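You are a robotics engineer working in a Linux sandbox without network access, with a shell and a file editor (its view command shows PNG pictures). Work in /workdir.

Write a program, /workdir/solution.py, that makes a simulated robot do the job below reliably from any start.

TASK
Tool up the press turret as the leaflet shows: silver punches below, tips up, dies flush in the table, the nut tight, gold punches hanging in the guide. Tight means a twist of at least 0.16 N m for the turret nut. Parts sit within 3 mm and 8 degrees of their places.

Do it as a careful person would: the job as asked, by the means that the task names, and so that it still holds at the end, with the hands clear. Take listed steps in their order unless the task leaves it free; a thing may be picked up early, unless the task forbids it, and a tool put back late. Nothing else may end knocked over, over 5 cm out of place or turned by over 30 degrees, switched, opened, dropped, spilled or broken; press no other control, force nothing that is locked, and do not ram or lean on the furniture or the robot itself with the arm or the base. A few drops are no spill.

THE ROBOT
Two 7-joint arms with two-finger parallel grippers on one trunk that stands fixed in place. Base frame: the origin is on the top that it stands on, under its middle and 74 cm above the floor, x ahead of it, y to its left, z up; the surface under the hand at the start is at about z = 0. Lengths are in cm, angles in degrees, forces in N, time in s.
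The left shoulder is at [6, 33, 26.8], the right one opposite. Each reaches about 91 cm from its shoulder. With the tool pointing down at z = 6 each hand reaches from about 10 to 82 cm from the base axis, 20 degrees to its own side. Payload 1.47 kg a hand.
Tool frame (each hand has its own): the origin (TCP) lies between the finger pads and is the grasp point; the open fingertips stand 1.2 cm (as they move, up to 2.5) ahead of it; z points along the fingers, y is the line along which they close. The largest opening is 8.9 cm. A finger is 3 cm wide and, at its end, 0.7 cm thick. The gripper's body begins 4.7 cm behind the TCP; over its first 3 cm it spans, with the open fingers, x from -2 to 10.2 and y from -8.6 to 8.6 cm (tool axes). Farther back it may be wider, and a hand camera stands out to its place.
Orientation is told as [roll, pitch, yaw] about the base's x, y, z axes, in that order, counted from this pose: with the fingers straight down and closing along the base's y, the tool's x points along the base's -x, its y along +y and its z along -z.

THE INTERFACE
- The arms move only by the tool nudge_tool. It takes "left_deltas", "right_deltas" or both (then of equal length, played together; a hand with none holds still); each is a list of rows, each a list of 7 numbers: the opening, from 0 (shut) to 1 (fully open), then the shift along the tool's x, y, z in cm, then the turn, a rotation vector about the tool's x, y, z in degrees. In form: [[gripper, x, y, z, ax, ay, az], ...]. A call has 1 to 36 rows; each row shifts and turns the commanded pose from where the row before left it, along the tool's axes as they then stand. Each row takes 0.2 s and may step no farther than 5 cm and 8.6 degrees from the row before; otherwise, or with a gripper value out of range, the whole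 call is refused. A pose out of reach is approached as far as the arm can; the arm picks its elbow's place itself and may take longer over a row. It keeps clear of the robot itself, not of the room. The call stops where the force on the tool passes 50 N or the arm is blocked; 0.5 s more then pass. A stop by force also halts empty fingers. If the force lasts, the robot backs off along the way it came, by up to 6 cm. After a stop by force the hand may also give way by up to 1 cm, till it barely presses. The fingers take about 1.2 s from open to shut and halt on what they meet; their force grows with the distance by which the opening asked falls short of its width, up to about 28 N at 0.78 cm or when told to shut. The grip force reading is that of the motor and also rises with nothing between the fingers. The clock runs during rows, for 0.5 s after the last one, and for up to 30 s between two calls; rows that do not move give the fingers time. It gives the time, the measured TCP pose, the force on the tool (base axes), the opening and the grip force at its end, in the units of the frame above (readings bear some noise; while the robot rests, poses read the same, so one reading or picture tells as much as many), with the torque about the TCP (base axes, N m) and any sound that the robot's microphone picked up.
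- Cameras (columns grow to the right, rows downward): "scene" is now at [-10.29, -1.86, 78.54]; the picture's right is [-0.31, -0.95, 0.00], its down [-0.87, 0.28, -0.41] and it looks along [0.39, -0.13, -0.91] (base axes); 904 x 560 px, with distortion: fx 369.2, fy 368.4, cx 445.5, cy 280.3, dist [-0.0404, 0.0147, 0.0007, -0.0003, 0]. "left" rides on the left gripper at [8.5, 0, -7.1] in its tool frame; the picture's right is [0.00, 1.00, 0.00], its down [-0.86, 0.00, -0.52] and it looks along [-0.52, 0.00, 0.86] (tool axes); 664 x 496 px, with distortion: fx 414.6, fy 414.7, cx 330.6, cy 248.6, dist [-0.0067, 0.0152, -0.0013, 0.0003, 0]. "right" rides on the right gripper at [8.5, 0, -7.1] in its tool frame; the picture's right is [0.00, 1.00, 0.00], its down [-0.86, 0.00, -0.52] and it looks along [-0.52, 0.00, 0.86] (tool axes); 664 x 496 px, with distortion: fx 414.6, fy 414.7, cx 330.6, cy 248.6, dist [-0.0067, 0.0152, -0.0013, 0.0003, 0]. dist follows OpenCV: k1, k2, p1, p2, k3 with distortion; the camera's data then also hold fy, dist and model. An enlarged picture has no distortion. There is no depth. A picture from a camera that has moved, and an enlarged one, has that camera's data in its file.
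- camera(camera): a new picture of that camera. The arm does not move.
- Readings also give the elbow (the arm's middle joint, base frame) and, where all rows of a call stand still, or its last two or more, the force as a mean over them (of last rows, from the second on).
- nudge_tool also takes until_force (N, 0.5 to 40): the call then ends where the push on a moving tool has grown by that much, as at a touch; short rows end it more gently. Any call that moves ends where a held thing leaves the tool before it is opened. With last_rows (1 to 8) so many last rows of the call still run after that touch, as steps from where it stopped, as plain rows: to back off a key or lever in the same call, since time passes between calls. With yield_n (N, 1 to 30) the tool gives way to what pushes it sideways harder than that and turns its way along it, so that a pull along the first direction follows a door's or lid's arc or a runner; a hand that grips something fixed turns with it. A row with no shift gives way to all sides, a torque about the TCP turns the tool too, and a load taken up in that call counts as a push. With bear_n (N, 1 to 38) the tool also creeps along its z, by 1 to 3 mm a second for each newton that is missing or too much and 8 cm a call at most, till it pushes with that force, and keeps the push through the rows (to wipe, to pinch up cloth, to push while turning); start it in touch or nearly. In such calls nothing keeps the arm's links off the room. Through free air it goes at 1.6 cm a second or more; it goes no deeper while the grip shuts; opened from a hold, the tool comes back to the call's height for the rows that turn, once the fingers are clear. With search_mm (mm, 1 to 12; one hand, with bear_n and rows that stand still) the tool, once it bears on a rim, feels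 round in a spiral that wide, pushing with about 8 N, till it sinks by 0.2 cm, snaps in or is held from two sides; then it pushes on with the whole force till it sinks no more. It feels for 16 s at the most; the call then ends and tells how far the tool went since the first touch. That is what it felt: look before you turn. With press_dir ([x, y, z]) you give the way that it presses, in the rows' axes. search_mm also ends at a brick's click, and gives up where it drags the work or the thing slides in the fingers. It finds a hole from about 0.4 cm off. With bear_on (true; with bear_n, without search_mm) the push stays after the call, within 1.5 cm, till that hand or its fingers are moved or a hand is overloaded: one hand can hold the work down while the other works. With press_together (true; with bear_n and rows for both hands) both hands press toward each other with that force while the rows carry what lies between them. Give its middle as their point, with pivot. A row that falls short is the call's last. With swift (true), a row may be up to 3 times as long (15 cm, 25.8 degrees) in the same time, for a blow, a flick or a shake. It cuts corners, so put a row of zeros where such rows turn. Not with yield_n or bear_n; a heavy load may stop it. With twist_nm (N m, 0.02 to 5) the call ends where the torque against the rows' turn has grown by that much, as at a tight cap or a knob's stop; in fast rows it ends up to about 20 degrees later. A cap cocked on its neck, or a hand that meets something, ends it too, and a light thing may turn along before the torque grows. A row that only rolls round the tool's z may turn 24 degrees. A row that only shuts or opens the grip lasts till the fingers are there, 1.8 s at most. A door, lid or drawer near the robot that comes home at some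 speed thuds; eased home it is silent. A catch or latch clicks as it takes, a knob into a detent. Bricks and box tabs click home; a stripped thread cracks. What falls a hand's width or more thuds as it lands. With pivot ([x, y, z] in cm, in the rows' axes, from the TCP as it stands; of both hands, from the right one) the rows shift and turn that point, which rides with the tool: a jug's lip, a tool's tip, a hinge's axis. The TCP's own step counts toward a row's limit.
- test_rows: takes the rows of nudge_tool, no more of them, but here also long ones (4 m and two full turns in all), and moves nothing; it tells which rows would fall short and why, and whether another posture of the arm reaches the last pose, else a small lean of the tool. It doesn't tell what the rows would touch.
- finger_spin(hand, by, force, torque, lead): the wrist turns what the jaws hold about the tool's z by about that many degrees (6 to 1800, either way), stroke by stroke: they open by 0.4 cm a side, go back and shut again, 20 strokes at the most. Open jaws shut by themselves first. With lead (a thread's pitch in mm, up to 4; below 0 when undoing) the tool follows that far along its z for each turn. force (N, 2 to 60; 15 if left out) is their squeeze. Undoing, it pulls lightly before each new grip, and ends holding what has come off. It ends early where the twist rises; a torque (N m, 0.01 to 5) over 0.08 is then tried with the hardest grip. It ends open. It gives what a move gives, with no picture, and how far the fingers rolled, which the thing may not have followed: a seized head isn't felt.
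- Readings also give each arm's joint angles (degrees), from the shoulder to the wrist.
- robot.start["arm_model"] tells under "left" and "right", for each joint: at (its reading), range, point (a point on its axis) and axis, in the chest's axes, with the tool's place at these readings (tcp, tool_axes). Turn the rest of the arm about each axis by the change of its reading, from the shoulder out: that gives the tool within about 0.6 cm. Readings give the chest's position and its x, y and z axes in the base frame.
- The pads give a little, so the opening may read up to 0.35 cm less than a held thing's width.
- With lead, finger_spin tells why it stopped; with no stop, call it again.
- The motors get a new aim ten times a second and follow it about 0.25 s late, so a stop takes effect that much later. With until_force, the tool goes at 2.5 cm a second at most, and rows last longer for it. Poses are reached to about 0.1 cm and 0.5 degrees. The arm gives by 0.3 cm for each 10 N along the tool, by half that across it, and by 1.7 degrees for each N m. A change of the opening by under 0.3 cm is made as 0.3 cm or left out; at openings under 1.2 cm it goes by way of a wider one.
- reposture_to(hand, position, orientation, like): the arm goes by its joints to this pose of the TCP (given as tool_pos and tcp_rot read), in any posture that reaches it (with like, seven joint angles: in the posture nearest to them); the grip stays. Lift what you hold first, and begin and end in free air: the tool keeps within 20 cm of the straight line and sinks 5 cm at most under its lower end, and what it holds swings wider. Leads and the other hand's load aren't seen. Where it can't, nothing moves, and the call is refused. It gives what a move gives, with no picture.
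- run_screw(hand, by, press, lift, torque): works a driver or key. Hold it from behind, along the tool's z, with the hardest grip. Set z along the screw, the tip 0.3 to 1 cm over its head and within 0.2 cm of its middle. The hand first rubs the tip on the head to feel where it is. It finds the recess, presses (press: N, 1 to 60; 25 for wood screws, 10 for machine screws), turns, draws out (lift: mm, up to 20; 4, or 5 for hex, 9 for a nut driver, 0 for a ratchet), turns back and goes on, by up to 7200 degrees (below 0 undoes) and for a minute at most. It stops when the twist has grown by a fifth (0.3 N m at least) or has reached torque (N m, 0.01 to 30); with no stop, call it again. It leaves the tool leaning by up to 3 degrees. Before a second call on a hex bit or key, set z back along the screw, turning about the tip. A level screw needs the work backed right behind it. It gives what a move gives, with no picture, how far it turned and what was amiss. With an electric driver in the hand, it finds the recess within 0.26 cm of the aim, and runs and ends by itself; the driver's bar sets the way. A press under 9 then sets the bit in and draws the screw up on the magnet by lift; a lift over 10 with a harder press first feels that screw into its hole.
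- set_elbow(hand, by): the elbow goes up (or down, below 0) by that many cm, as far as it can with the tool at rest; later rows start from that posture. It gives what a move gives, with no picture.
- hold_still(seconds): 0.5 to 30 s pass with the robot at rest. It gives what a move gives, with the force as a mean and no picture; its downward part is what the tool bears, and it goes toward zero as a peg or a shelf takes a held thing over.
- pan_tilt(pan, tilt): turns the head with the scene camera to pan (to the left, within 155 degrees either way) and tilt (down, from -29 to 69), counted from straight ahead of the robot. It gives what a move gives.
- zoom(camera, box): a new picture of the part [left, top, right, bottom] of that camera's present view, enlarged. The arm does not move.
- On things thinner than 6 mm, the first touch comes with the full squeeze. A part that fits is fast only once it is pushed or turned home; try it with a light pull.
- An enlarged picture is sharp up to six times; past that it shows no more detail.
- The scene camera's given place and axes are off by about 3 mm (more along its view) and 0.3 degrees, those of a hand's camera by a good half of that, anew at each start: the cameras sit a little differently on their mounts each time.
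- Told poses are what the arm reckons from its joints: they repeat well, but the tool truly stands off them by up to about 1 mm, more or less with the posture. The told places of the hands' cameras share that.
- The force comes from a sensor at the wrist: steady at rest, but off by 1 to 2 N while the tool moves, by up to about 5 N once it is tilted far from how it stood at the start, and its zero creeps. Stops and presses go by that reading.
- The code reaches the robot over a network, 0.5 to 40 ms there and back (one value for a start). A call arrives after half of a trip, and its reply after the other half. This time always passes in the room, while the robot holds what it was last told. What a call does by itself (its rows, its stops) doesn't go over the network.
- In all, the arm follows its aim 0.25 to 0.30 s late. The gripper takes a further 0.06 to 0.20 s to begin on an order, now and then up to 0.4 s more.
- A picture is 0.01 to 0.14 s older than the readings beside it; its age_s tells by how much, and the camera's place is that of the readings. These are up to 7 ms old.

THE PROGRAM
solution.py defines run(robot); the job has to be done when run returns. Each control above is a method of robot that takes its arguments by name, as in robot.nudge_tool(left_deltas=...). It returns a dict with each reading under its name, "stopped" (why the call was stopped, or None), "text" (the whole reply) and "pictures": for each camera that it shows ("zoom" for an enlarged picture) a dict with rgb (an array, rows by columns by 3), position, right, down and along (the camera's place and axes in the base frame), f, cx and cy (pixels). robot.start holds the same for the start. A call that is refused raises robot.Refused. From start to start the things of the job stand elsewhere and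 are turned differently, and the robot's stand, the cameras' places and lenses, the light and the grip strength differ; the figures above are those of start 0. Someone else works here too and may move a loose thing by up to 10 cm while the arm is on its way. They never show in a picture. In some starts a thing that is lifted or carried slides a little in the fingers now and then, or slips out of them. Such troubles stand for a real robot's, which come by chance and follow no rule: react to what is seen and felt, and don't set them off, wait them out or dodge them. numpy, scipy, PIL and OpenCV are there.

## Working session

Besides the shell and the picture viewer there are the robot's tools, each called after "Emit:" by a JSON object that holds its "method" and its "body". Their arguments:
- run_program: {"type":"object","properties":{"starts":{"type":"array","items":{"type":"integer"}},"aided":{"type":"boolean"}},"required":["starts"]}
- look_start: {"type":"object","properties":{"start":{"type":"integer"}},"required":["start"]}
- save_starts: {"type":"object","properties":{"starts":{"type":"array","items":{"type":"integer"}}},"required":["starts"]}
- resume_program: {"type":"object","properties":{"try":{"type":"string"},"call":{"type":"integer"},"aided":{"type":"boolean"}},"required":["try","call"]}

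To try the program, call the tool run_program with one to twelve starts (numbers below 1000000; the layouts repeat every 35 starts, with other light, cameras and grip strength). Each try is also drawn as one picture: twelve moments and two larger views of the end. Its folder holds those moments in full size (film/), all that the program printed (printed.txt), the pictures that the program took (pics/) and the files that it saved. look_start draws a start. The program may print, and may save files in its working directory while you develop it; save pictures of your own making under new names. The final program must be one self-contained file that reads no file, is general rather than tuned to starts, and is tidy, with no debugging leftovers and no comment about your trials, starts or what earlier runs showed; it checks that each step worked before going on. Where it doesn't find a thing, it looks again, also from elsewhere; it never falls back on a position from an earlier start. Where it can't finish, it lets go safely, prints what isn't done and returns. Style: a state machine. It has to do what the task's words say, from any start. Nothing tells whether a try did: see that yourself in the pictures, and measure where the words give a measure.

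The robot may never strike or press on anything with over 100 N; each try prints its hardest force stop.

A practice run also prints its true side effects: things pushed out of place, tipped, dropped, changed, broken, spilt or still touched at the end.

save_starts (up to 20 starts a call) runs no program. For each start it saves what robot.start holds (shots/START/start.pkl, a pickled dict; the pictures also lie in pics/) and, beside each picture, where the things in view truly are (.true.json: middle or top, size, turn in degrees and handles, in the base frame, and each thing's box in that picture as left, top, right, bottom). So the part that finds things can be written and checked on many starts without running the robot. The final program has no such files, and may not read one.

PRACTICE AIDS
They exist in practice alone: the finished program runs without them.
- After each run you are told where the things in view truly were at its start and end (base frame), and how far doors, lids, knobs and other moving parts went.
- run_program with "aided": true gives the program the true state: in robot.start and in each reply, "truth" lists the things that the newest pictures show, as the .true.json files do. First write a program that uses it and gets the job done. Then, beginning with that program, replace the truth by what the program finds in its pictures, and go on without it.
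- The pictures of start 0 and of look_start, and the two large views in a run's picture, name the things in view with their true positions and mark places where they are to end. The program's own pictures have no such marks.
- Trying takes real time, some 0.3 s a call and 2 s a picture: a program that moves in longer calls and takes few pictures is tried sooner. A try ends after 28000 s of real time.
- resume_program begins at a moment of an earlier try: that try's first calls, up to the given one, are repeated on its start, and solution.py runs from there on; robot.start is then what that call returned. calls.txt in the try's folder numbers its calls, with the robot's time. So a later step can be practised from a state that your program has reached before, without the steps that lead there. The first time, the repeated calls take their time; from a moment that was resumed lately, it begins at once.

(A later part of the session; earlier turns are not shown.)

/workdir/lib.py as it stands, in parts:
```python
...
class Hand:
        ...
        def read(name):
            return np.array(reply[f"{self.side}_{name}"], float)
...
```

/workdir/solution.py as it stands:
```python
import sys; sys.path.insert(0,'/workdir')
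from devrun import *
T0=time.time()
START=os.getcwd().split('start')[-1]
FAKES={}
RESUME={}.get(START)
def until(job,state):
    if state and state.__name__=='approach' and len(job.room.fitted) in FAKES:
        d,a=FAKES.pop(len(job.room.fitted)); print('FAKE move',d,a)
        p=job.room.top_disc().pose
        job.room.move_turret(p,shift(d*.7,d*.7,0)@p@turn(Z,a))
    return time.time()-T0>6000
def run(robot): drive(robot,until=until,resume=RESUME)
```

```bash
cd /workdir && cat src/p9_plan.py
```

```text
# ---------------------------------------------------------------------------------------------------------------------
# Planning: how to take a part, and how to bring it to its seat or, for a better grip, to a free place
# ---------------------------------------------------------------------------------------------------------------------

@dataclass(eq=False)
class Kind:
    """Where the parts of one shape belong, and how they are held.  Heights count from a part's foot."""
    shape: Shape
    spots: list                                         # its places in the receiver's frame, seen from above
    receiver: Shape
    seat: float                                         # the height of its foot over the receiver's
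    entry: float                                        # how far over its seat it meets the receiver
    width: float                                        # between the fingers
    band: tuple                                         # the stretch that has this width
    sunk: float                                         # up to here the receiver is in the fingers' way
    holds: list                                         # the grips that suit the seat, the best first: see `grips`
    rights_itself: float = 0                            # from this lean it settles on its foot
    most_drop: float = 1.4                              # up to this far over its seat the receiver guides it

    def drop(self, grip):
        """How far over its seat the part has to be let go from this grip (the tool's pose in its frame)."""
        tips = place(grip, [(x, 0, fingertip(self.width)) for x in (-1.5, 1.5)])
        return max(0.0, self.sunk + 0.12 - tips[:, 2].min())

    def rests(self):
        """The tilts with which it may be put down: those that leave it standing, and then the one of lying."""
        standing = sorted({0, self.rights_itself / 2, self.rights_itself})
        return [standing, [{LOWER: 94, UPPER: 86}.get(self.shape, 90)]] if self.shape.round else [standing]


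MIDDLE = [np.zeros(3)]
LEAFLET_ORDER = [
    Kind(LOWER, STATIONS, HUB, 1.6, 2.4, 1.4, (1.45, 4.75), 2.4,
         [(-25, 2.7, 0), (-32, 2.7, 0), (-18, 2.9, -0.45), (12, 3.5, 0.45), (-40, 2.7, 0), (-40, 1.6, 0), (-32, 1.6, 0)]),
    Kind(TABLE, MIDDLE, HUB, 5.8, 12.8, 3.3, (3.0, 7.06), 5.8, [(0, 5.6, 0), (-9, 5.4, 0), (9, 5.4, 0)], 12),
    Kind(DIE, STATIONS, TABLE, 1.2, 1.8, 2.4, (0.08, 1.72), 1.8,
         [(-6, 0.85, 0), (6, 0.85, 0), (0, 0.95, -0.45), (0, 0.95, 0.45), (-15, 0.8, 0), (15, 0.8, 0)], 25),
    Kind(GUIDE, MIDDLE, HUB, 13.0, 5.6, 3.3, (2.0, 3.46), 2.0, [(0, 2.25, 0), (-9, 2.25, 0), (9, 2.25, 0)], 12),
    Kind(NUT, MIDDLE, HUB, 16.6, 2.0, 3.2, (0.52, 1.68), 0.0, [(0, 0.55, 0)], 20),
    Kind(UPPER, STATIONS, GUIDE, -3.8, 5.8, 1.9, (5.9, 6.7), 5.8,
         [(0, 5.65, 0), (-15, 5.4, 0), (15, 5.4, 0), (-30, 4.8, 0), (30, 4.8, 0), (-40, 4.8, 0), (40, 4.8, 0), (-50, 4.4, 0),
          (50, 4.4, 0)], most_drop=2.3)]
KINDS = {kind.shape: kind for kind in LEAFLET_ORDER}
SPINS = [turn(Z, 7.5 * k) for k in range(48)]
MOST_TILT = 62                                          # of the hand
HOVER = 1.6                                             # a part is lined up this far over its receiver
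RELEASE_GAP = 0.8                                       # by how much the fingers open to let go


@functools.lru_cache(maxsize=None)
def grips(width, band, slant, depth, offset=0):
    """Poses of the tool, in a part's frame, that take it by its sides along the band; the best first.

    The tool stands at this slant to the part, its fingers reach down to this height, and their tips' middle lies about
    this far off the part's axis.
    """
    tip, sine, options = fingertip(width), abs(math.sin(math.radians(slant))), []
    axis = np.outer(np.arange(band[0] + 0.025, band[1], 0.05), Z)
    grip = raised(DOWN @ turn(Y, slant) @ shift(0, 0, -tip), depth + 1.5 * sine)
    for sideways in np.arange(-2.4, 2.5, 0.15):
        x, _, z = place(inverse(shift(sideways, 0, 0) @ grip), axis).T
        touch = (np.abs(x) < 1.3) & (z < tip - 0.2 * sine) & (z > tip - 3)
        if 0.05 * touch.sum() > 0.55:
            firmness = min(0.05 * touch.sum(), 2.0) - 0.2 * abs(x[touch].mean()) - 0.8 * abs(sideways - offset)
            options.append((-firmness, shift(sideways, 0, 0) @ grip))
    return [grip for _, grip in easiest(options)]


def end_grips(shape, way, sideways):
    """Poses of the tool, in a part's frame, that take it by its two ends; the deepest first."""
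    return [shift(shape.length / 2 * Z) @ turn(X, 90 * way) @ shift(sideways, 0, beyond - fingertip(shape.length))
            for beyond in (0.5, 0.35, 0.2)]


def by_the_ends(grip):
    return abs(grip[2, 1]) > 0.7


def levelled(thing):
    """The thing's pose, turned about its own axis till its y is level."""
    return placed(turn(Z, heading(thing.pose[:3, 2])) @ turn(Y, lean(thing.pose)), thing.pose[:3, 3])


def levelling(grip):
    """The turns about its own axis that let a tilted part be held from above, with a level line of closing."""
    if by_the_ends(grip):
        return [turn(Z, -heading(grip[:3, 2]))]
    return [turn(Z, degrees - heading(grip[:3, 1])) for degrees in (90, -90)]


def way_in(tool):
    """The direction from which the fingers come round a part: from above, but square to the line of their closing."""
    return unit(Z - tool[2, 1] * tool[:3, 1])


@dataclass
class Picking:
    thing: Thing
    hand: Hand
    tool: np.ndarray
    grip: np.ndarray                                    # the tool's pose in the part's frame
    opening: float
    width: float                                        # of the part between the fingers, at the most
    least: float                                        # and at the least

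    def hover(self):
        """The tool's pose with the fingers over the thing."""
        rise = place(self.thing.pose, self.thing.shape.skin)[:, 2].max() + 1.5 - place(self.tool, hand_boxes(2.0)[2])[:, 2].min()
        return shift(max(6.0, rise) * way_in(self.tool)) @ self.tool


class Planner:
    def __init__(self, rig):
        self.rig, self.room = rig, rig.room
        self.used = []                                  # where the part in work has been set down before

    def with_postures(self, options, hands, obstacles, most):
        """Adds a hand and its effort to the options (effort, tool pose, ...), till each hand has enough of them."""
        found = []
        for hand in hands:
            reached = ((effort + self.rig.effort(hand, tool, obstacles), hand, tool, *rest) for effort, tool, *rest in easiest(options))
            found += itertools.islice((option for option in reached if option[0] < 25), most)
        return easiest(found)

    def pickings(self, thing, choices, hands, width, least=None):
        """(effort, picking) for the ways to take the thing from any side, with the first of these grips that clears the floor."""
        obstacles, options = self.room.obstacles(without=[thing]).above(self.room.floor(thing.middle) + 0.1), []
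        ends = [np.eye(4), shift(DIE.length * Z) @ turn(Y, 180)] if thing.shape is DIE else [np.eye(4)]
        for end, spin in itertools.product(ends, SPINS[::2] if choices else ()):
            pose = levelled(thing) @ end @ spin
            tool = pose @ choices[0]
            if angle_between(tool[:3, 2], -Z) > MOST_TILT or abs(tool[2, 1]) > 0.2:
                continue
            grip = next((grip for grip in choices if self.room.fingers_over_floor(pose @ grip, width) > 0.15), None)
            if grip is not None:
                tool = pose @ grip
                effort, opening = min((crowding(obstacles.to_gripper(tool, width + gap)) + extra, width + gap)
                                      for gap, extra in ((2.0, 0), (1.1, 0.5), (0.7, 6)))
                options.append((effort + 3 * abs(tool[2, 1]), tool, grip if thing.shape.round else inverse(thing.pose) @ tool, opening))
        return [(effort + 0.5 * (hand is not self.rig.working), Picking(thing, hand, *rest, width, least or width))
                for effort, hand, *rest in self.with_postures(options, hands, obstacles, 5)]

    # ----- straight to the seat

    def receiver(self, kind):
        return next(thing for thing in (self.room.hub, *self.room.fitted) if thing.shape is kind.receiver)

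    def free_spots(self, kind):
        """Those near the robot come first, as not every hand and grip gets there."""
        pose = self.receiver(kind).pose
        return [spot for spot in sorted(kind.spots, key=lambda spot: place(pose, spot)[0]) if not any(
            thing.shape is kind.shape and flat_distance(thing.middle, place(pose, spot)) < 1.5 for thing in self.room.fitted)]

    def seatings(self, kind, spot, grip, hand, reserve=0.0):
        """(effort, hand, tool pose, seat in the receiver's frame) for the ways to seat a part that is held with this grip."""
        drop = kind.drop(grip)
        if drop > kind.most_drop - reserve or by_the_ends(grip):
            return []
        receiver, options = self.receiver(kind).pose, []
        obstacles = self.room.obstacles().above(receiver[2, 3] + kind.seat + kind.sunk + 0.1)
        for spin in SPINS if kind.shape.round else [turn(Z, 72 * k) for k in range(5)]:
            seat = shift(spot + kind.seat * Z) @ spin
            tool, hovering = receiver @ seat @ shift(drop * Z) @ grip, receiver @ seat @ shift((kind.entry + HOVER) * Z)
            effort = crowding(obstacles.to_gripper(tool, kind.width + RELEASE_GAP))
            if kind.spots is STATIONS:
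                sight = line((hovering @ grip @ hand.mount)[:3, 3], Thing(kind.shape, hovering).middle, 0.5)[0]
                effort += 10 * max(0.0, 1.6 - self.room.hub.gap(sight).min())
            options.append((effort, tool, seat))
        return self.with_postures(options, [hand], obstacles, 6)

    def direct(self, things):
        """(effort, picking) for the ways to take one of these like things straight to a seat."""
        kind, options = KINDS[things[0].shape], []
        for spot in self.free_spots(kind):
            known = {}

            def seating(hand, grip):
                key = hand, grip.tobytes()
                if key not in known:
                    known[key] = min((option[0] for option in self.seatings(kind, spot, grip, hand, 0.2)), default=math.inf)
                return known[key]

            for rank, hold in enumerate(kind.holds):
                if options and options[0][0] < 0.5 * rank + 2.5:
                    break
                choices = grips(kind.width, kind.band, *hold)
                hands = [hand for hand in self.rig.hands if not kind.shape.round or seating(hand, choices[0]) < math.inf]
                options = easiest(options + [(effort + 0.5 * rank + seating(picking.hand, picking.grip), picking)
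                                             for thing in things if hands
                                             for effort, picking in self.pickings(thing, choices, hands, kind.width)])
            if options:
                break
        return options

    # ----- by way of a free place

    def free_places(self, without=()):
        """Places on the floor with room all round, the best first."""
        places = floor_places(self.room, 3.0)
        beyond = self.room.beyond_mat(places)
        places = places[(beyond < -3.5) | ((beyond > 4) & (beyond < 9) & (np.abs(places[:, 0] - self.room.mat.pose[0, 3]) < 10))]
        points = self.room.obstacles(without).points[::3, :2]
        room = np.array([np.linalg.norm(points - spot[:2], axis=1).min() for spot in places])
        merit = np.minimum(room, 9) - 2 * (places[:, 2] < MAT_TOP) - 0.04 * np.abs(places[:, 1])
        for spot in self.used[:-1]:
            merit -= 3 * (np.linalg.norm(places[:, :2] - spot[:2], axis=1) < 5)
        return [places[k] for k in np.argsort(-merit) if room[k] > 3]

    def settings(self, kind, grip, hand, tilts, without=()):
        """Yields (tool pose, the part's pose) for ways to set a held part down, leaning by one of the tilts."""
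        obstacles, width = self.room.obstacles(without), kind.shape.length if by_the_ends(grip) else kind.width
        for spot in self.free_places(without)[:14]:
            options = []
            for tilt, spin in itertools.product(tilts, SPINS[::4]):
                pose = shift(spot) @ spin @ resting(kind.shape, tilt, 0)
                pose = min((pose @ roll for roll in ([np.eye(4)] if tilt == 0 else levelling(grip))), key=lambda p: (p @ grip)[2, 2])
                tool = pose @ grip
                fall = max(0.0, 0.08 - self.room.fingers_over_floor(tool, width))
                if angle_between(tool[:3, 2], -Z) <= MOST_TILT + 6 and fall < 0.5:
                    gap = min(obstacles.to_gripper(tool, width + 1.2), obstacles.to_part(kind.shape, pose) - 1)
                    options.append((crowding(gap - 0.5) + 0.02 * (tilt if tilt < 45 else 0) + 2 * fall, tool, pose))
            for effort, _, tool, pose in self.with_postures(options, [hand], obstacles, 12):
                if effort < 4:
                    yield tool, pose

    def stagings(self, kind, grip, hand, tilts, without=()):
        """Yields those settings from which the part can be taken on to its seat."""
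        loose = self.room.loose
        for tool, pose in itertools.islice(self.settings(kind, grip, hand, tilts, without), 40):
            standing = lean(pose) < 45
            thing = Thing(kind.shape, placed(aligned(pose, Z), (*pose[:2, 3], self.room.floor(pose[:3, 3]))) if standing else pose)
            self.room.loose = [other for other in loose if other not in without]
            try:
                onward = self.direct([thing])
                good = onward and onward[0][0] < 12 or not standing and next(self.detours(thing, 1), None)
            finally:
                self.room.loose = loose
            if good:
                yield tool, pose

    def upright_first(self, thing, choices, width, least=None):
        """The pickings for several choices of grips, the more upright the hand the better."""
        return easiest([(effort + angle_between(picking.tool[:3, 2], -Z) / 40, picking) for choice in choices
                        for effort, picking in self.pickings(thing, choice, self.rig.hands, width, least)[:2]])

    def firm_pickings(self, thing):
        """(effort, picking) for the ways to take the thing by its band, at any slant."""
        kind = KINDS[thing.shape]
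        holds = itertools.product(range(-120, 121, 15), (kind.holds[0][1], kind.band[0] + 0.1))
        return self.upright_first(thing, [grips(kind.width, kind.band, *hold) for hold in holds], kind.width)

    def odd_pickings(self, thing):
        """(effort, picking) for the ways to take a fallen thing wherever there is room for the fingers."""
        shape = thing.shape
        if not shape.round or lean(thing.pose) < 45:
            return []
        holds = itertools.product((-120, -105, -90, -75, -60, 60, 75, 90, 105, 120), np.arange(-1.6, shape.length - 1, 0.6))
        if lean(thing.pose) > 135:
            holds = [(180 + off, (5.6 if shape is UPPER else 1.5) - 0.047 * abs(off)) for off in range(-45, 46, 15)]
        sides = [grips(2 * shape.radius, (0.1, shape.length - 0.1), *hold) for hold in holds]
        ends = [end_grips(shape, way, sideways) for way in (1, -1) for sideways in np.linspace(-1.1, 1.1, 5)]
        return easiest(self.upright_first(thing, sides, 2 * shape.radius, 0.8) + self.upright_first(thing, ends, shape.length))

    def detours(self, thing, depth=2):
        """Yields (picking, tilts) for ways to put the thing down, leaning by one of the tilts, where it is better to take."""
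        kind, options = KINDS[thing.shape], self.firm_pickings(thing)
        for tilts in kind.rests()[:depth]:
            for _, picking in options[:14]:
                if next(self.stagings(kind, picking.grip, picking.hand, tilts, [thing]), None):
                    yield picking, tilts

    def removals(self, thing):
        """Yields (picking, tilts) for ways to get the thing out of a tight place, or from standing upside down to lying."""
        kind, tilt = KINDS[thing.shape], lean(thing.pose)
        rests = [kind.rests()[0 if tilt < 45 else -1]] + [[180]] * (tilt > 135)
        for tilts, (_, picking) in itertools.product(rests, easiest(self.firm_pickings(thing) + self.odd_pickings(thing))[:14]):
            if next(self.settings(kind, picking.grip, picking.hand, tilts, [thing]), None):
                yield picking, tilts

    def plans(self, things):
        """Some (picking, tilts) that get one of these like things nearer to its seat; without tilts it goes right there."""
        def distance(other):
            return min(flat_distance(other.middle, thing.middle) for thing in things)

        neighbours = sorted((other for other in self.room.loose if other not in things and distance(other) < 10), key=distance)
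        plans = [(picking, None) for _, picking in self.direct(things)[:8]]
        for find, among in ((self.detours, things), (self.removals, things), (self.removals, neighbours)):
            plans = plans or list(itertools.islice(itertools.chain.from_iterable(map(find, among)), 3))
        return plans
```

```bash
cd /workdir && cat src/p6_hand.py src/p7_rig.py; python3 -m pyflakes lib.py 2>&1 | head; grep -n -E 'open\(|pickle|imwrite|truth|TODO|debug' lib.py
```

```text
# ---------------------------------------------------------------------------------------------------------------------
# Moving a hand and taking pictures
# ---------------------------------------------------------------------------------------------------------------------

class Setback(Exception):
    """A step did not work out."""


class NoWay(Setback):
    """The arm cannot get to a pose; it has not set out."""


def tool_pose(position, yaw, tilt=0.0):
    """The fingers down, and the camera looking towards the yaw; the tilt lifts the camera's side of the hand."""
    return shift(position) @ turn(Z, yaw) @ DOWN @ turn(Y, tilt)


def attitude(tool):
    """The tool's yaw, and the rotation vector that leans it from there."""
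    plumb = aligned(tool, -Z)
    return heading(-plumb[:3, 0]), turn_of(tool @ inverse(plumb))


def enlarged(robot, camera, box, *in_the_way):
    box = np.clip(np.ravel(box), 0, np.tile(camera.size, 2))
    return View(camera, robot.zoom(camera=camera.name, box=[float(edge) for edge in box])["pictures"]["zoom"], *in_the_way)


def box_around(camera, pose, points, most=6.0):
    """The box round these points in the picture of a camera at this pose, for an enlargement of `most` at the most."""
    local = place(inverse(pose), points)
    uv = np.clip(camera.f * local[:, :2] / np.maximum(local[:, 2:], 1.0) + camera.centre, 0, camera.size)
    half = camera.size / 2 * max(1 / most, *(np.ptp(uv, axis=0) / camera.size))
    middle = np.clip((uv.min(axis=0) + uv.max(axis=0)) / 2, half, camera.size - half)
    return [middle - half, middle + half]


def surroundings(shape, pose, margin, top=None):
    """Points that enclose the shape, or its part below `top`, with a margin."""
    return place(pose, np.vstack([circle(0, 0, shape.radius + margin, z, 1.0)[0]
                                  for z in (-margin, (shape.length if top is None else top) + margin)]))


class Hand:
    """One arm with its gripper and camera.  Every move is reckoned from the measured pose."""

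    def __init__(self, robot, side):
        start = robot.start
        chest = shift(start["chest position"])
        chest[:3, :3] = Rotation.from_matrix(np.array(start["chest axes"]).T).as_matrix()
        self.robot, self.side, self.sign = robot, side, 1 if side == "left" else -1
        self.arm = Arm(start["arm_model"][side], chest)
        self.camera = Camera(side, start["pictures"][side])
        self.misreading = np.zeros(3)                   # by how much the newest picture has corrected the tool's place
        self.note(start)
        self.mount = inverse(self.pose) @ told_pose(start["pictures"][side])
        self.opening = FULL_OPENING
        self.barred = []                                # poses that the arm has turned out not to reach
        self.parking = tool_pose(self.arm.shoulder + (17, 27 * self.sign, 12), 180 + 58 * self.sign)

    def note(self, reply):
        def read(name):
            return np.array(reply[f"{self.side}_{name}"], float)
        self.pose = shift(read("tool_pos") + self.camera.offset + self.misreading)
        self.pose[:3, :3] = Rotation.from_euler("xyz", read("tcp_rot"), degrees=True).as_matrix() @ DOWN[:3, :3]
        self.joints, self.force, self.torque = read("joint angles"), read("contact_force"), read("ft_torque")
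        self.width, self.stopped = float(read("width")), reply["stopped"]
        return reply

    def rows(self, poses, pace, swing=8.4, start=None):
        """Rows through the poses, of at most `pace` cm and `swing` degrees each."""
        rows, here = [], self.pose if start is None else start
        for pose in poses:
            step, spin = pose[:3, 3] - here[:3, 3], turn_of(inverse(here) @ pose)
            count = max(1, math.ceil(np.linalg.norm(step) / pace), math.ceil(np.linalg.norm(spin) / swing))
            for _ in range(count):
                rows.append([self.opening / FULL_OPENING, *(here[:3, :3].T @ step / count), *(spin / count)])
                here = shift(step / count) @ here @ turn(spin / count)
        return [[float(number) for number in row] for row in rows]

    def still(self, count):
        return [[self.opening / FULL_OPENING] + [0.0] * 6] * count

    def play(self, rows, **options):
        """Tells whether all the rows have run."""
        for first in range(0, len(rows), 36):
            reply = self.note(self.robot.nudge_tool(**{f"{self.side}_deltas": rows[first:first + 36]}, **options))
            if self.stopped or "out of reach" in reply["text"]:
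                return False
        return True

    def reaches(self, poses):
        """Whether the robot itself finds that the arm can go through the poses."""
        rows = self.rows(poses[::-1][::math.ceil(len(poses) / 36)][::-1], math.inf, math.inf)
        return "fall short" not in self.robot.test_rows(**{f"{self.side}_deltas": rows})["text"]

    def move(self, *poses, pace=4.5, rest=1):
        """Goes through the poses in free air."""
        self.play(self.rows(poses, pace) + self.still(rest))
        self.confirm(poses[-1])

    def confirm(self, pose):
        error = inverse(pose) @ self.pose
        if self.stopped or np.linalg.norm(error[:3, 3]) > 1.0 or np.linalg.norm(turn_of(error)) > 3:
            raise Setback(f"the {self.side} hand did not get through: {self.stopped or 'it fell short'}")

    def reposture(self, pose):
        """Goes to the pose by the joints, into the elbow-up posture."""
        angles = Rotation.from_matrix(pose[:3, :3] @ DOWN[:3, :3].T).as_euler("xyz", degrees=True)
        self.note(self.robot.reposture_to(hand=self.side, position=pose[:3, 3].tolist(), orientation=angles.tolist(),
                                          like=self.arm.posture(pose).tolist()))
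        self.confirm(pose)

    def settle(self, pose, tolerance):
        """Makes up for the joints' friction, till the tool is this near to the pose."""
        for _ in range(3):
            if np.linalg.norm(pose[:3, 3] - self.pose[:3, 3]) > tolerance:
                self.move(pose)

    def askew(self):
        """How far the elbow has drifted from its place in the elbow-up posture."""
        joints = self.arm.posture(self.pose)
        return 0.0 if joints is None else np.linalg.norm(self.arm.forward(joints)[1][3] - self.arm.forward(self.joints)[1][3])

    def lift_elbow(self):
        for _ in range(2):
            if self.askew() > 5:
                pose = self.pose
                with contextlib.suppress(self.robot.Refused):
                    self.note(self.robot.set_elbow(hand=self.side, by=20))
                    self.confirm(pose)

    def cross(self, poses):
        """Goes a long way in short stages, since the elbow swings aside and down when it is left to itself."""
        rows = self.rows(poses, 4.9)
        for first in range(0, len(rows), 4):
            if not self.play(rows[first:first + 4] + self.still(1)):
                break
            self.lift_elbow()
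        self.confirm(poses[-1])

    def rise(self, height=25):
        """Goes straight up, to where the fingers are over everything on the mat."""
        self.play(self.rows([raised(self.pose, max(0.1, height - self.pose[2, 3]))], 2.5))

    def feel(self, pose, force, pace=0.3, rest=0):
        """Goes towards the pose until the push has grown by the force; tells whether it touched something."""
        self.play(self.rows([pose], pace) + self.still(rest), until_force=force)
        return bool(self.stopped)

    def grip(self, opening):
        self.opening = float(np.clip(opening, 0, FULL_OPENING))
        self.play(self.still(1))

    def holds(self, width, least=None):
        """Whether the fingers have halted on a thing of this width, or of a lesser one down to `least`."""
        return max(self.opening + 0.35, (least or width) - 0.4) < self.width < width + 0.2

    def look(self, points, most=6.0):
        """An enlarged picture of the points."""
        return self.picture(box_around(self.camera, self.pose @ self.mount, points, most))

    def picture(self, box):
        """The tool's place is taken anew from the camera's, so that what is seen and what is done agree."""
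        view = enlarged(self.robot, self.camera, box, self.mount @ self.camera.fix, finger_boxes(self.width)[:6])
        correction = (view.told @ inverse(self.mount) - self.pose)[:3, 3] + self.camera.offset
        self.misreading, self.pose = self.misreading + correction, shift(correction) @ self.pose
        return view

    def sweep_to(self, goal, joints):
        """Poses, half a row apart, on a straight line to the goal but for a bend round the shoulder; the wrist does not wind up."""
        ends = []
        for pose, angles in ((self.pose, self.joints), (goal, joints)):
            yaw, leaning = attitude(pose)
            wrist = pose[:3, 3] - WRIST * pose[:3, 2] - self.arm.shoulder
            winding = 180 + self.sign * angles[6]
            ends.append(np.r_[wrist, leaning, winding + wrap(yaw - heading(wrist) - winding)])
        change = ends[1] - ends[0]
        turning = abs(change[6] + wrap(heading(ends[1]) - heading(ends[0]))) + np.linalg.norm(change[3:6])
        nearest = min(25.0, *(math.hypot(*end[:2]) for end in ends))
        poses = []
        for t in np.linspace(0, 1, 3 + 2 * int(max(np.linalg.norm(change[:3]) / 3.8, turning / 7.5))):
            between = ends[0] + t * change
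            between[:2] *= max(1, nearest / math.hypot(*between[:2]))
            axes = turn(between[3:6]) @ tool_pose(np.zeros(3), heading(between) + between[6])
            poses.append(placed(axes, self.arm.shoulder + between[:3] + WRIST * axes[:3, 2]))
        return poses


# ---------------------------------------------------------------------------------------------------------------------
# The two hands in the room.  One works while the other waits at its side
# ---------------------------------------------------------------------------------------------------------------------

TRAVEL_ROOM = 1.9
SLIDE = 2.5                                             # by how much a carried part may slide down in the fingers
TALLEST_PART = 8.0                                      # an empty hand travels over it, as things may have been moved


def crowding(gap):
    """How unwelcome a gap is: not at all from 1.5 cm on, and beyond measure under 2 mm."""
    return math.inf if gap < 0.2 else max(0.0, 1.5 - gap) ** 2 / (gap + 0.1)


def easiest(options):
    """Those of the options (effort, ...) that can be done, the easiest first."""
    return sorted((option for option in options if option[0] < 25), key=lambda option: option[0])


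class Rig:
    def __init__(self, robot):
        self.robot = robot
        self.hands = [Hand(robot, side) for side in ("left", "right")]
        self.scene = Camera("scene", robot.start["pictures"]["scene"])
        self.room = Room([hand.arm.shoulder for hand in self.hands])
        self.own_parts = Obstacles(self.room.robot_parts)
        self.working = None

    def unfold(self):
        """Takes both hands up and aside, whatever their postures."""
        for hand in self.hands:
            hand.play(hand.rows([placed(hand.pose, (*hand.pose[:2, 3], hand.parking[2, 3]))], 4.5))
        for hand in sorted(self.hands, key=lambda hand: flat_distance(hand.pose[:3, 3], hand.parking[:3, 3])):
            hand.reposture(hand.parking)

    def use(self, hand):
        if self.working not in (None, hand):
            self.park(self.working)
        self.working = hand

    def park(self, hand):
        """Takes the empty hand to its side, and the arm into its easiest posture."""
        try:
            self.travel(hand, hand.parking)
        except NoWay:
            hand.rise(hand.parking[2, 3])
        if abs(hand.joints[2]) > 45 or hand.askew() > 8 or flat_distance(hand.pose[:3, 3], hand.parking[:3, 3]) > 2:
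            hand.reposture(hand.parking)

    def route(self, hand, goal, joints, load):
        """Poses that lead from straight over the hand's place to straight over the goal, as low as things allow.

        The load is a thing with its pose in the tool's frame.
        """
        obstacles, heights = self.room.obstacles(), []

        def gap(tool):
            corners, wrist = place(tool, hand_boxes(2.0)[2]), tool[None, :3, 3] - WRIST * tool[:3, 2]
            gaps = [obstacles.to_gripper(tool, 2.0), obstacles.to_gripper(tool, max(hand.width, hand.opening)), obstacles.to_links(wrist),
                    self.room.to_surroundings(corners), corners[:, 2].min() - (MAT_TOP if load else TALLEST_PART)]
            for part in [raised(tool @ load.pose, -slide) for slide in (0, SLIDE)] if load else ():
                gaps += [obstacles.to_part(load.shape, part), load.shape.lowest(part) - MAT_TOP]
            return min(gaps)

        across = hand.sweep_to(goal, joints)
        for pose in across:
            while (lack := TRAVEL_ROOM - gap(pose)) > 0:
                pose = raised(pose, min(lack, 3) + 0.3)
            heights.append(pose[2, 3])
        heights = np.array([max(heights[max(0, k - 2):k + 3]) for k in range(len(heights))])
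        heights = np.minimum(np.maximum.accumulate(heights), np.maximum.accumulate(heights[::-1])[::-1])
        return [raised(pose, height - pose[2, 3]) for pose, height in zip(across, heights)][::2]

    def travel(self, hand, goal, load=None, onward=()):
        """Takes the hand up, across and gently down to the goal, provided that the arm can go on through the onward poses."""
        self.use(hand)
        hand.lift_elbow()
        if not load and goal is not hand.parking and (abs(hand.joints[2]) > 90 or hand.askew() > 15):
            self.park(hand)
        joints = hand.arm.posture(goal)
        across = [] if joints is None else self.route(hand, goal, joints, load)
        if not across or not hand.reaches([*across, goal, *onward]):
            hand.barred.append([goal, *onward][-1])
            raise NoWay(f"the {hand.side} arm finds no way")
        if across[0][2, 3] > hand.pose[2, 3] + 0.01:
            hand.move(across[0], pace=3.0)
        hand.cross(across[1:])
        if hand.feel(goal, 8, pace=0.5, rest=1):
            raise Setback(f"the {hand.side} hand met something on its way down")
        hand.confirm(goal)

    def effort(self, hand, pose, obstacles):
        """How unwelcome the arm's posture is for this pose of the tool."""
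        joints = hand.arm.posture(pose)
        if joints is None or any(np.abs(pose - other)[:3].max(axis=0) @ (3, 3, 3, 0.5) < 1.5 for other in hand.barred):
            return math.inf
        balls = hand.arm.balls(joints)
        room = min(obstacles.to_links(balls), min(balls[:, 2].min() - MAT_TOP, self.room.to_surroundings(balls)) - LINK_RADIUS)
        cramped = max(0.0, 2 - self.own_parts.to_links(balls)) ** 2 / 4 + crowding(self.own_parts.to_gripper(pose, 4.0))
        return hand.arm.strain(joints) + crowding(room - 0.5) + cramped + np.abs(joints - hand.joints).max() / 600

    def aim(self, point, yaws, slope, distance):
        """Brings a hand's camera to look at the point, at this slope from the vertical and towards one of the yaws."""
        mount, obstacles, options = self.hands[0].mount, self.room.obstacles(), []
        for hand, yaw in itertools.product(self.hands, yaws):
            pose = tool_pose(np.zeros(3), yaw, angle_between(mount[:3, 2], Z) - slope)
            pose = placed(pose, point - place(pose @ mount, distance * Z))
            effort = self.effort(hand, pose, obstacles) + crowding(obstacles.to_gripper(pose, FULL_OPENING) - 1.5)
            options.append((effort + 0.5 * (hand is not self.working), hand, pose))
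        for _, hand, pose in easiest(options)[:6]:
            hand.opening = FULL_OPENING
            with contextlib.suppress(NoWay):
                self.travel(hand, pose)
                return hand
        return None

    def look_down(self, point):
        """Pictures from straight above the point, which together fill a hand camera's view."""
        hand = self.aim(point, range(0, 360, 30), 0, 41)
        corners = itertools.product((0, 0.48), repeat=2) if hand else ()
        return [hand.picture(hand.camera.size * np.array([corner, np.add(corner, 0.52)])) for corner in corners]

    def look_round(self, point, radius, slope=18, distance=36):
        """Close pictures of what is within the radius of the point, from three sides, or failing one from above."""
        views = []
        for yaws, slope in [(range(side - 40, side + 41, 20), slope) for side in (0, 120, 240)] + [(range(0, 360, 30), 0)]:
            hand = len(views) < 3 and self.aim(point, yaws, slope, distance)
            if hand:
                views.append(hand.look(point + radius * np.vstack([np.eye(3), -np.eye(3)])))
        return views
python3.13: No module named pyflakes
```

```bash
cd /workdir && cat > /tmp/unused.py <<'E'
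import ast,re,collections
s=open('lib.py').read(); t=ast.parse(s)
names=collections.Counter(re.findall(r'[A-Za-z_]\w*',s))
for n in ast.walk(t):
    if isinstance(n,(ast.FunctionDef,ast.ClassDef)) and names[n.name]<2 and not n.name.startswith('__'): print('unused def',n.name)
    if isinstance(n,ast.Name) and isinstance(n.ctx,ast.Store) and names[n.id]<2: print('unused name',n.id,n.lineno)
    if isinstance(n,ast.Attribute) and isinstance(n.ctx,ast.Store) and names[n.attr]<2: print('unused attr',n.attr,n.lineno)
print(max(map(len,s.splitlines())))
E
python3 /tmp/unused.py; cp lib.py solution.py; python3 -c "import solution; print('ok')"; ls runs | tail -8; df -h /workdir | tail -1
```

```text
138
ok
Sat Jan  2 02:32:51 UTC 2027 src_12 copied to solution.py; unaided final batches begin
037_start29
038_start27
039_start25
039_start27
039_start30
039_start31
039_start32
039_start34
/dev/vda        252G  4.0G   78G   5% /
```

Emit:
{"method": "run_program", "body": {"starts": [57,68,71,74,80,83], "aided": false}}

```text
start 57: the program ran to its end; ended at 1742 s after 1260 calls; force stops 0; side effects: none; picture: runs/040_start57/film.png
truly, at the start (base frame, cm): die table middle [37.4, -26.5, 4.4], turned -90.0 degrees; punch guide middle [37.4, -40.2, 2.6], turned -90.0 degrees; lower punch middle [27.1, -4.2, 4.2], turned 16.0 degrees; turret die middle [42.7, -2.0, 1.7], turned 176.0 degrees; upper punch middle [24.1, -27.8, 4.2], turned -116.0 degrees; lower punch middle [26.3, 1.6, 4.2], turned -90.0 degrees; turret die middle [45.1, 20.8, 1.2], turned 109.0 degrees; upper punch middle [34.9, -18.1, 4.2], turned -118.0 degrees; lower punch middle [20.2, 10.9, 4.2], turned -2.0 degrees; turret die middle [42.8, 3.1, 1.7], turned 59.0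 degrees; lower punch middle [36.7, 1.1, 4.2], turned -104.0 degrees; turret die middle [35.5, 7.9, 1.7], turned 176.0 degrees; upper punch middle [19.6, -26.4, 4.2], turned -76.0 degrees; lower punch middle [19.1, 16.4, 4.2], turned -165.0 degrees; turret die middle [19.1, 4.6, 1.7], turned -64.0 degrees; turret nut middle [39.7, -9.7, 1.7], turned -31.0 degrees
truly, at the end (base frame, cm): die table middle [25.5, -13.0, 10.2], turned -90.0 degrees; punch guide middle [25.6, -13.0, 15.6], turned -18.0 degrees; turret die middle [25.6, -16.7, 8.7], turned -79.0 degrees; upper punch middle [23.5, -10.0, 13.4], turned 177.0 degrees; turret die middle [29.1, -14.1, 8.7], turned -78.0 degrees; upper punch middle [22.1, -14.1, 13.4], turned -83.0 degrees; turret die middle [23.4, -10.0, 8.7], turned -96.0 degrees; upper punch middle [25.5, -16.7, 13.4], turned -77.0 degrees; lower punch middle [22.0, -14.1, 5.8], turned 48.0 degrees; turret die middle [27.7, -10.0, 8.7], turned -114.0 degrees; upper punch middle [27.8, -10.0, 13.4], turned -46.0 degrees; turret die middle [22.1, -14.1, 8.7], turned 141.0 degrees; upper punch middle [29.0, -14.2, 13.4], turned 85.0 degrees; turret nut middle [25.5, -13.0, 18.3], turned -67.0 degrees
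carry: the left hand did not get through: stopped in row 4 (left hand): the held thing left the tool; the commanded pose is now the measured one
carry: the right hand did not get through: stopped in row 5 (right hand): the held thing left the tool; the commanded pose is now the measured one
The turret is tooled up.

start 68: the program ran to its end; ended at 1376 s after 998 calls; force stops 0; side effects: none; picture: runs/040_start68/film.png
truly, at the start (base frame, cm): die table middle [37.4, -26.5, 4.4], turned -90.0 degrees; punch guide middle [36.4, -47.3, 2.6], turned 94.0 degrees; lower punch middle [21.9, -31.1, 4.2], turned 160.0 degrees; turret die middle [41.8, -0.2, 1.7], turned -144.0 degrees; upper punch middle [23.3, -25.6, 4.2], turned -25.0 degrees; lower punch middle [20.8, -3.6, 4.2], turned 146.0 degrees; turret die middle [42.5, 13.3, 1.7], turned -122.0 degrees; upper punch middle [33.4, -37.5, 4.2], turned 23.0 degrees; lower punch middle [19.8, 6.4, 4.2], turned -7.0 degrees; turret die middle [33.5, 11.7, 1.7], turned 100.0 degrees; upper punch middle [19.9, -21.7, 4.2], turned 55.0 degrees; lower punch middle [37.4, -8.5, 4.2], turned 62.0 degrees; turret die middle [22.7, 12.0, 1.7], turned -20.0 degrees; upper punch middle [36.2, -16.9, 4.2], turned -160.0 degrees; lower punch middle [33.6, 19.9, 4.2], turned -58.0 degrees; turret die middle [40.3, 19.0, 1.7], turned -125.0 degrees
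truly, at the end (base frame, cm): die table middle [25.5, -13.0, 10.2], turned -90.0 degrees; punch guide middle [25.5, -13.0, 15.6], turned 126.0 degrees; turret die middle [23.4, -10.0, 8.7], turned 162.0 degrees; upper punch middle [25.5, -16.7, 13.4], turned -10.0 degrees; turret die middle [25.5, -16.7, 8.7], turned -55.0 degrees; upper punch middle [23.3, -9.9, 13.4], turned 50.0 degrees; turret die middle [29.0, -14.1, 8.7], turned 8.0 degrees; upper punch middle [29.1, -14.2, 13.4], turned 84.0 degrees; lower punch middle [23.3, -10.0, 5.8], turned -124.0 degrees; turret die middle [27.7, -10.0, 8.7], turned 76.0 degrees; upper punch middle [22.0, -14.2, 13.4], turned -118.0 degrees; turret die middle [22.0, -14.1, 8.7], turned 19.0 degrees; upper punch middle [27.6, -9.9, 13.4], turned -15.0 degrees; turret nut middle [25.5, -13.0, 18.3], turned 42.0 degrees
The turret is tooled up.

start 71: the program ran to its end; ended at 1640 s after 1206 calls; force stops 0; side effects: none; picture: runs/040_start71/film.png
truly, at the start (base frame, cm): die table middle [37.4, -26.5, 4.4], turned -90.0 degrees; punch guide middle [37.4, -40.2, 2.6], turned -90.0 degrees; lower punch middle [34.4, -9.1, 4.2], turned 5.0 degrees; turret die middle [43.8, -13.7, 1.4], turned -59.0 degrees; upper punch middle [25.2, -24.7, 4.2], turned 155.0 degrees; lower punch middle [33.7, -1.6, 4.2], turned -142.0 degrees; turret die middle [25.5, 6.0, 1.7], turned -38.0 degrees; lower punch middle [31.4, 5.3, 4.2], turned 76.0 degrees; turret die middle [19.0, 12.2, 1.7], turned -175.0 degrees; upper punch middle [20.9, -25.1, 4.2], turned 171.0 degrees; lower punch middle [36.9, 12.8, 4.2], turned -109.0 degrees; turret die middle [41.7, -3.7, 1.7], turned -11.0 degrees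; upper punch middle [34.0, -17.0, 4.2], turned 89.0 degrees; lower punch middle [20.9, 18.5, 4.2], turned 63.0 degrees; turret die middle [43.9, -8.4, 1.4], turned -25.0 degrees; upper punch middle [28.6, -41.0, 4.2], turned 14.0 degrees
truly, at the end (base frame, cm): die table middle [25.5, -13.0, 10.2], turned -90.0 degrees; punch guide middle [25.5, -13.0, 15.6], turned 54.0 degrees; lower punch middle [23.4, -10.0, 5.8], turned 172.0 degrees; turret die middle [29.0, -14.1, 8.7], turned 101.0 degrees; upper punch middle [23.4, -10.0, 13.4], turned 57.0 degrees; lower punch middle [27.7, -10.0, 5.8], turned -42.0 degrees; turret die middle [25.6, -16.7, 8.7], turned 59.0 degrees; upper punch middle [29.1, -14.1, 13.4], turned 58.0 degrees; lower punch middle [25.5, -16.7, 5.8], turned -8.0 degrees; turret die middle [23.4, -10.0, 8.7], turned -17.0 degrees; upper punch middle [27.8, -10.0, 13.4], turned -111.0 degrees; lower punch middle [22.0, -14.1, 5.8], turned 28.0 degrees; turret die middle [22.0, -14.1, 8.7], turned -102.0 degrees; upper punch middle [22.0, -14.1, 13.4], turned 125.0 degrees; lower punch middle [29.0, -14.1, 5.8], turned 114.0 degrees; turret die middle [27.7, -10.0, 8.7], turned -44.0 degrees
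take: the left hand did not get through: stopped in row 3 (left hand): the held thing left the tool; the commanded pose is now the measured one
The turret is tooled up.

start 74: the program ran to its end; ended at 19610 s after 14508 calls; force stops 0; side effects: none; picture: runs/040_start74/film.png
truly, at the start (base frame, cm): die table middle [39.1, -23.3, 4.4], turned -80.0 degrees; punch guide middle [37.4, -40.2, 2.6], turned -90.0 degrees; lower punch middle [32.2, -2.7, 4.2], turned -169.0 degrees; turret die middle [20.1, 3.7, 1.7], turned 111.0 degrees; upper punch middle [20.4, -22.1, 4.2], turned 163.0 degrees; lower punch middle [25.1, -0.5, 4.2], turned 50.0 degrees; turret die middle [36.5, 18.2, 1.7], turned -121.0 degrees; upper punch middle [20.2, -26.7, 4.2], turned -45.0 degrees; lower punch middle [47.5, 17.5, 0.8], turned -88.0 degrees; turret die middle [39.4, 11.8, 1.7], turned 93.0 degrees; upper punch middle [19.7, -31.2, 4.2], turned 170.0 degrees; lower punch middle [23.4, 10.0, 4.2], turned -19.0 degrees; turret die middle [42.2, -6.6, 1.7], turned 29.0 degrees; lower punch middle [22.3, 18.7, 4.2], turned -43.0 degrees; turret die middle [42.4, 7.0, 1.7], turned -115.0 degrees; turret nut middle [36.5, -9.9, 1.7], turned 52.0 degrees
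truly, at the end (base frame, cm): die table middle [39.1, -23.3, 4.4], turned -80.0 degrees; punch guide middle [37.4, -40.2, 2.6], turned -90.0 degrees; lower punch middle [22.0, -14.1, 5.8], turned 14.0 degrees; turret die middle [20.1, 3.7, 1.7], turned 111.0 degrees; upper punch middle [20.4, -22.1, 4.2], turned 163.0 degrees; lower punch middle [25.5, -16.7, 5.8], turned -85.0 degrees; turret die middle [36.5, 18.2, 1.7], turned -121.0 degrees; upper punch middle [20.2, -26.7, 4.2], turned -45.0 degrees; lower punch middle [7.9, 3.8, 0.8], turned 138.0 degrees; turret die middle [39.4, 11.8, 1.7], turned 93.0 degrees; upper punch middle [19.7, -31.2, 4.2], turned 170.0 degrees; lower punch middle [23.3, -10.0, 5.8], turned 143.0 degrees; turret die middle [42.2, -6.6, 1.7], turned 29.0 degrees; upper punch middle [24.1, -36.1, 4.2], turned -49.0 degrees; lower punch middle [27.7, -10.0, 5.8], turned -6.0 degrees; turret die middle [42.4, 7.0, 1.7], turned -115.0 degrees
carry: the left hand did not get through: stopped in row 3 (left hand): the held thing left the tool; the commanded pose is now the measured one
set_aside: the left hand did not get through: stopped in row 4 (left hand): the held thing left the tool; the commanded pose is now the measured one
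choose: no lower punch is to be seen
choose: no lower punch is to be seen
sight: the lower punch is no longer where it was
choose: no lower punch is to be seen
choose: no lower punch is to be seen
choose: no lower punch is to be seen
choose: no lower punch is to be seen
choose: no lower punch is to be seen
choose: no lower punch is to be seen
choose: no lower punch is to be seen
choose: no lower punch is to be seen
choose: no lower punch is to be seen
choose: no lower punch is to be seen
sight: the lower punch is no longer where it was
choose: no lower punch is to be seen
choose: no lower punch is to be seen
choose: no lower punch is to be seen
choose: no lower punch is to be seen
choose: no lower punch is to be seen
choose: no lower punch is to be seen
choose: no lower punch is to be seen
choose: no lower punch is to be seen
choose: no lower punch is to be seen
choose: no lower punch is to be seen
choose: no lower punch is to be seen
choose: no lower punch is to be seen
choose: no lower punch is to be seen
choose: no lower punch is to be seen
choose: no lower punch is to be seen
choose: no lower punch is to be seen
choose: no lower punch is to be seen
choose: no lower punch is to be seen
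choose: no lower punch is to be seen
choose: no lower punch is to be seen
Not done: 1 x lower punch, 1 x die table, 5 x die, 1 x punch guide, 1 x nut, 5 x upper punch not fitted.

start 80: the program ran to its end; ended at 1865 s after 1391 calls; force stops 0; side effects: none; picture: runs/040_start80/film.png
truly, at the start (base frame, cm): die table middle [37.4, -26.5, 4.4], turned -90.0 degrees; punch guide middle [37.4, -40.2, 2.6], turned -90.0 degrees; lower punch middle [21.5, 0.9, 4.2], turned 19.0 degrees; turret die middle [19.7, 7.2, 1.7], turned -76.0 degrees; upper punch middle [19.9, -22.9, 4.2], turned 57.0 degrees; lower punch middle [32.5, -1.3, 4.2], turned -56.0 degrees; turret die middle [40.9, 18.8, 1.7], turned 53.0 degrees; upper punch middle [34.4, -14.2, 4.2], turned 85.0 degrees; lower punch middle [38.7, -3.2, 4.2], turned -37.0 degrees; turret die middle [22.2, 13.4, 1.7], turned -47.0 degrees; lower punch middle [32.3, 4.7, 4.2], turned 25.0 degrees; turret die middle [32.6, 9.9, 1.7], turned -22.0 degrees; upper punch middle [22.7, -27.3, 4.2], turned -103.0 degrees; lower punch middle [34.0, 20.0, 4.2], turned -40.0 degrees; turret die middle [42.4, 12.6, 1.7], turned 51.0 degrees; turret leaflet middle [57.0, -10.4, 13.3], turned -89.0 degrees
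truly, at the end (base frame, cm): die table middle [25.6, -13.0, 10.2], turned -90.0 degrees; punch guide middle [25.5, -13.0, 15.6], turned -18.0 degrees; upper punch middle [29.0, -14.2, 13.4], turned 81.0 degrees; lower punch middle [27.7, -10.0, 5.8], turned 36.0 degrees; turret die middle [22.1, -14.1, 8.7], turned -42.0 degrees; upper punch middle [22.0, -14.1, 13.4], turned 113.0 degrees; lower punch middle [23.3, -10.0, 5.8], turned 136.0 degrees; turret die middle [29.0, -14.2, 8.7], turned -10.0 degrees; upper punch middle [27.8, -10.0, 13.4], turned -94.0 degrees; lower punch middle [25.5, -16.7, 5.8], turned -70.0 degrees; turret die middle [27.7, -10.0, 8.7], turned 33.0 degrees; upper punch middle [25.5, -16.7, 13.4], turned 179.0 degrees; lower punch middle [22.0, -14.1, 5.8], turned 74.0 degrees; turret die middle [23.4, -10.0, 8.7], turned -118.0 degrees; upper punch middle [23.4, -10.0, 13.4], turned -10.0 degrees; turret nut middle [25.5, -13.0, 18.3], turned 120.0 degrees
sight: the die table is no longer where it was
take: the right hand did not get through: stopped in row 3 (right hand): the held thing left the tool; the commanded pose is now the measured one
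The turret is tooled up.

start 83: the program ran to its end; ended at 1572 s after 1113 calls; force stops 0; side effects: none; picture: runs/040_start83/film.png
truly, at the start (base frame, cm): die table middle [37.4, 3.5, 4.4], turned -90.0 degrees; punch guide middle [37.4, -10.2, 2.6], turned -90.0 degrees; lower punch middle [19.6, 0.5, 4.2], turned -97.0 degrees; turret die middle [41.9, 30.5, 1.7], turned -55.0 degrees; upper punch middle [35.5, 24.2, 4.2], turned 172.0 degrees; lower punch middle [27.1, 24.9, 4.2], turned 174.0 degrees; turret die middle [45.4, 35.6, 1.2], turned -93.0 degrees; upper punch middle [24.9, 4.9, 4.2], turned -4.0 degrees; lower punch middle [35.6, 33.6, 4.2], turned -36.0 degrees; upper punch middle [25.3, -3.3, 4.2], turned -157.0 degrees; lower punch middle [39.1, 25.3, 4.2], turned -101.0 degrees; turret die middle [45.4, 43.5, 1.2], turned 87.0 degrees; upper punch middle [28.8, -8.5, 4.2], turned -90.0 degrees; turret die middle [26.5, 44.0, 1.7], turned 48.0 degrees; upper punch middle [24.9, -20.3, 0.8], turned -23.0 degrees; turret nut middle [40.0, 14.5, 1.7], turned -35.0 degrees
truly, at the end (base frame, cm): die table middle [25.5, 17.0, 10.2], turned -90.0 degrees; punch guide middle [25.5, 17.0, 15.6], turned -89.0 degrees; lower punch middle [22.0, 15.9, 5.8], turned 63.0 degrees; turret die middle [22.0, 15.9, 8.7], turned 87.0 degrees; upper punch middle [25.6, 13.3, 13.4], turned 103.0 degrees; lower punch middle [29.0, 15.9, 5.8], turned 106.0 degrees; turret die middle [29.0, 15.9, 8.7], turned -26.0 degrees; upper punch middle [22.0, 15.8, 13.4], turned -29.0 degrees; lower punch middle [23.4, 20.0, 5.8], turned -161.0 degrees; turret die middle [25.5, 13.3, 8.7], turned 58.0 degrees; upper punch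 middle [23.3, 19.9, 13.4], turned -55.0 degrees; lower punch middle [27.7, 20.0, 5.8], turned -81.0 degrees; turret die middle [27.7, 20.0, 8.7], turned -49.0 degrees; upper punch middle [27.7, 20.1, 13.4], turned -127.0 degrees; turret die middle [23.4, 20.0, 8.7], turned -168.0 degrees; upper punch middle [29.1, 15.9, 13.4], turned -147.0 degrees
The turret is tooled up.
```

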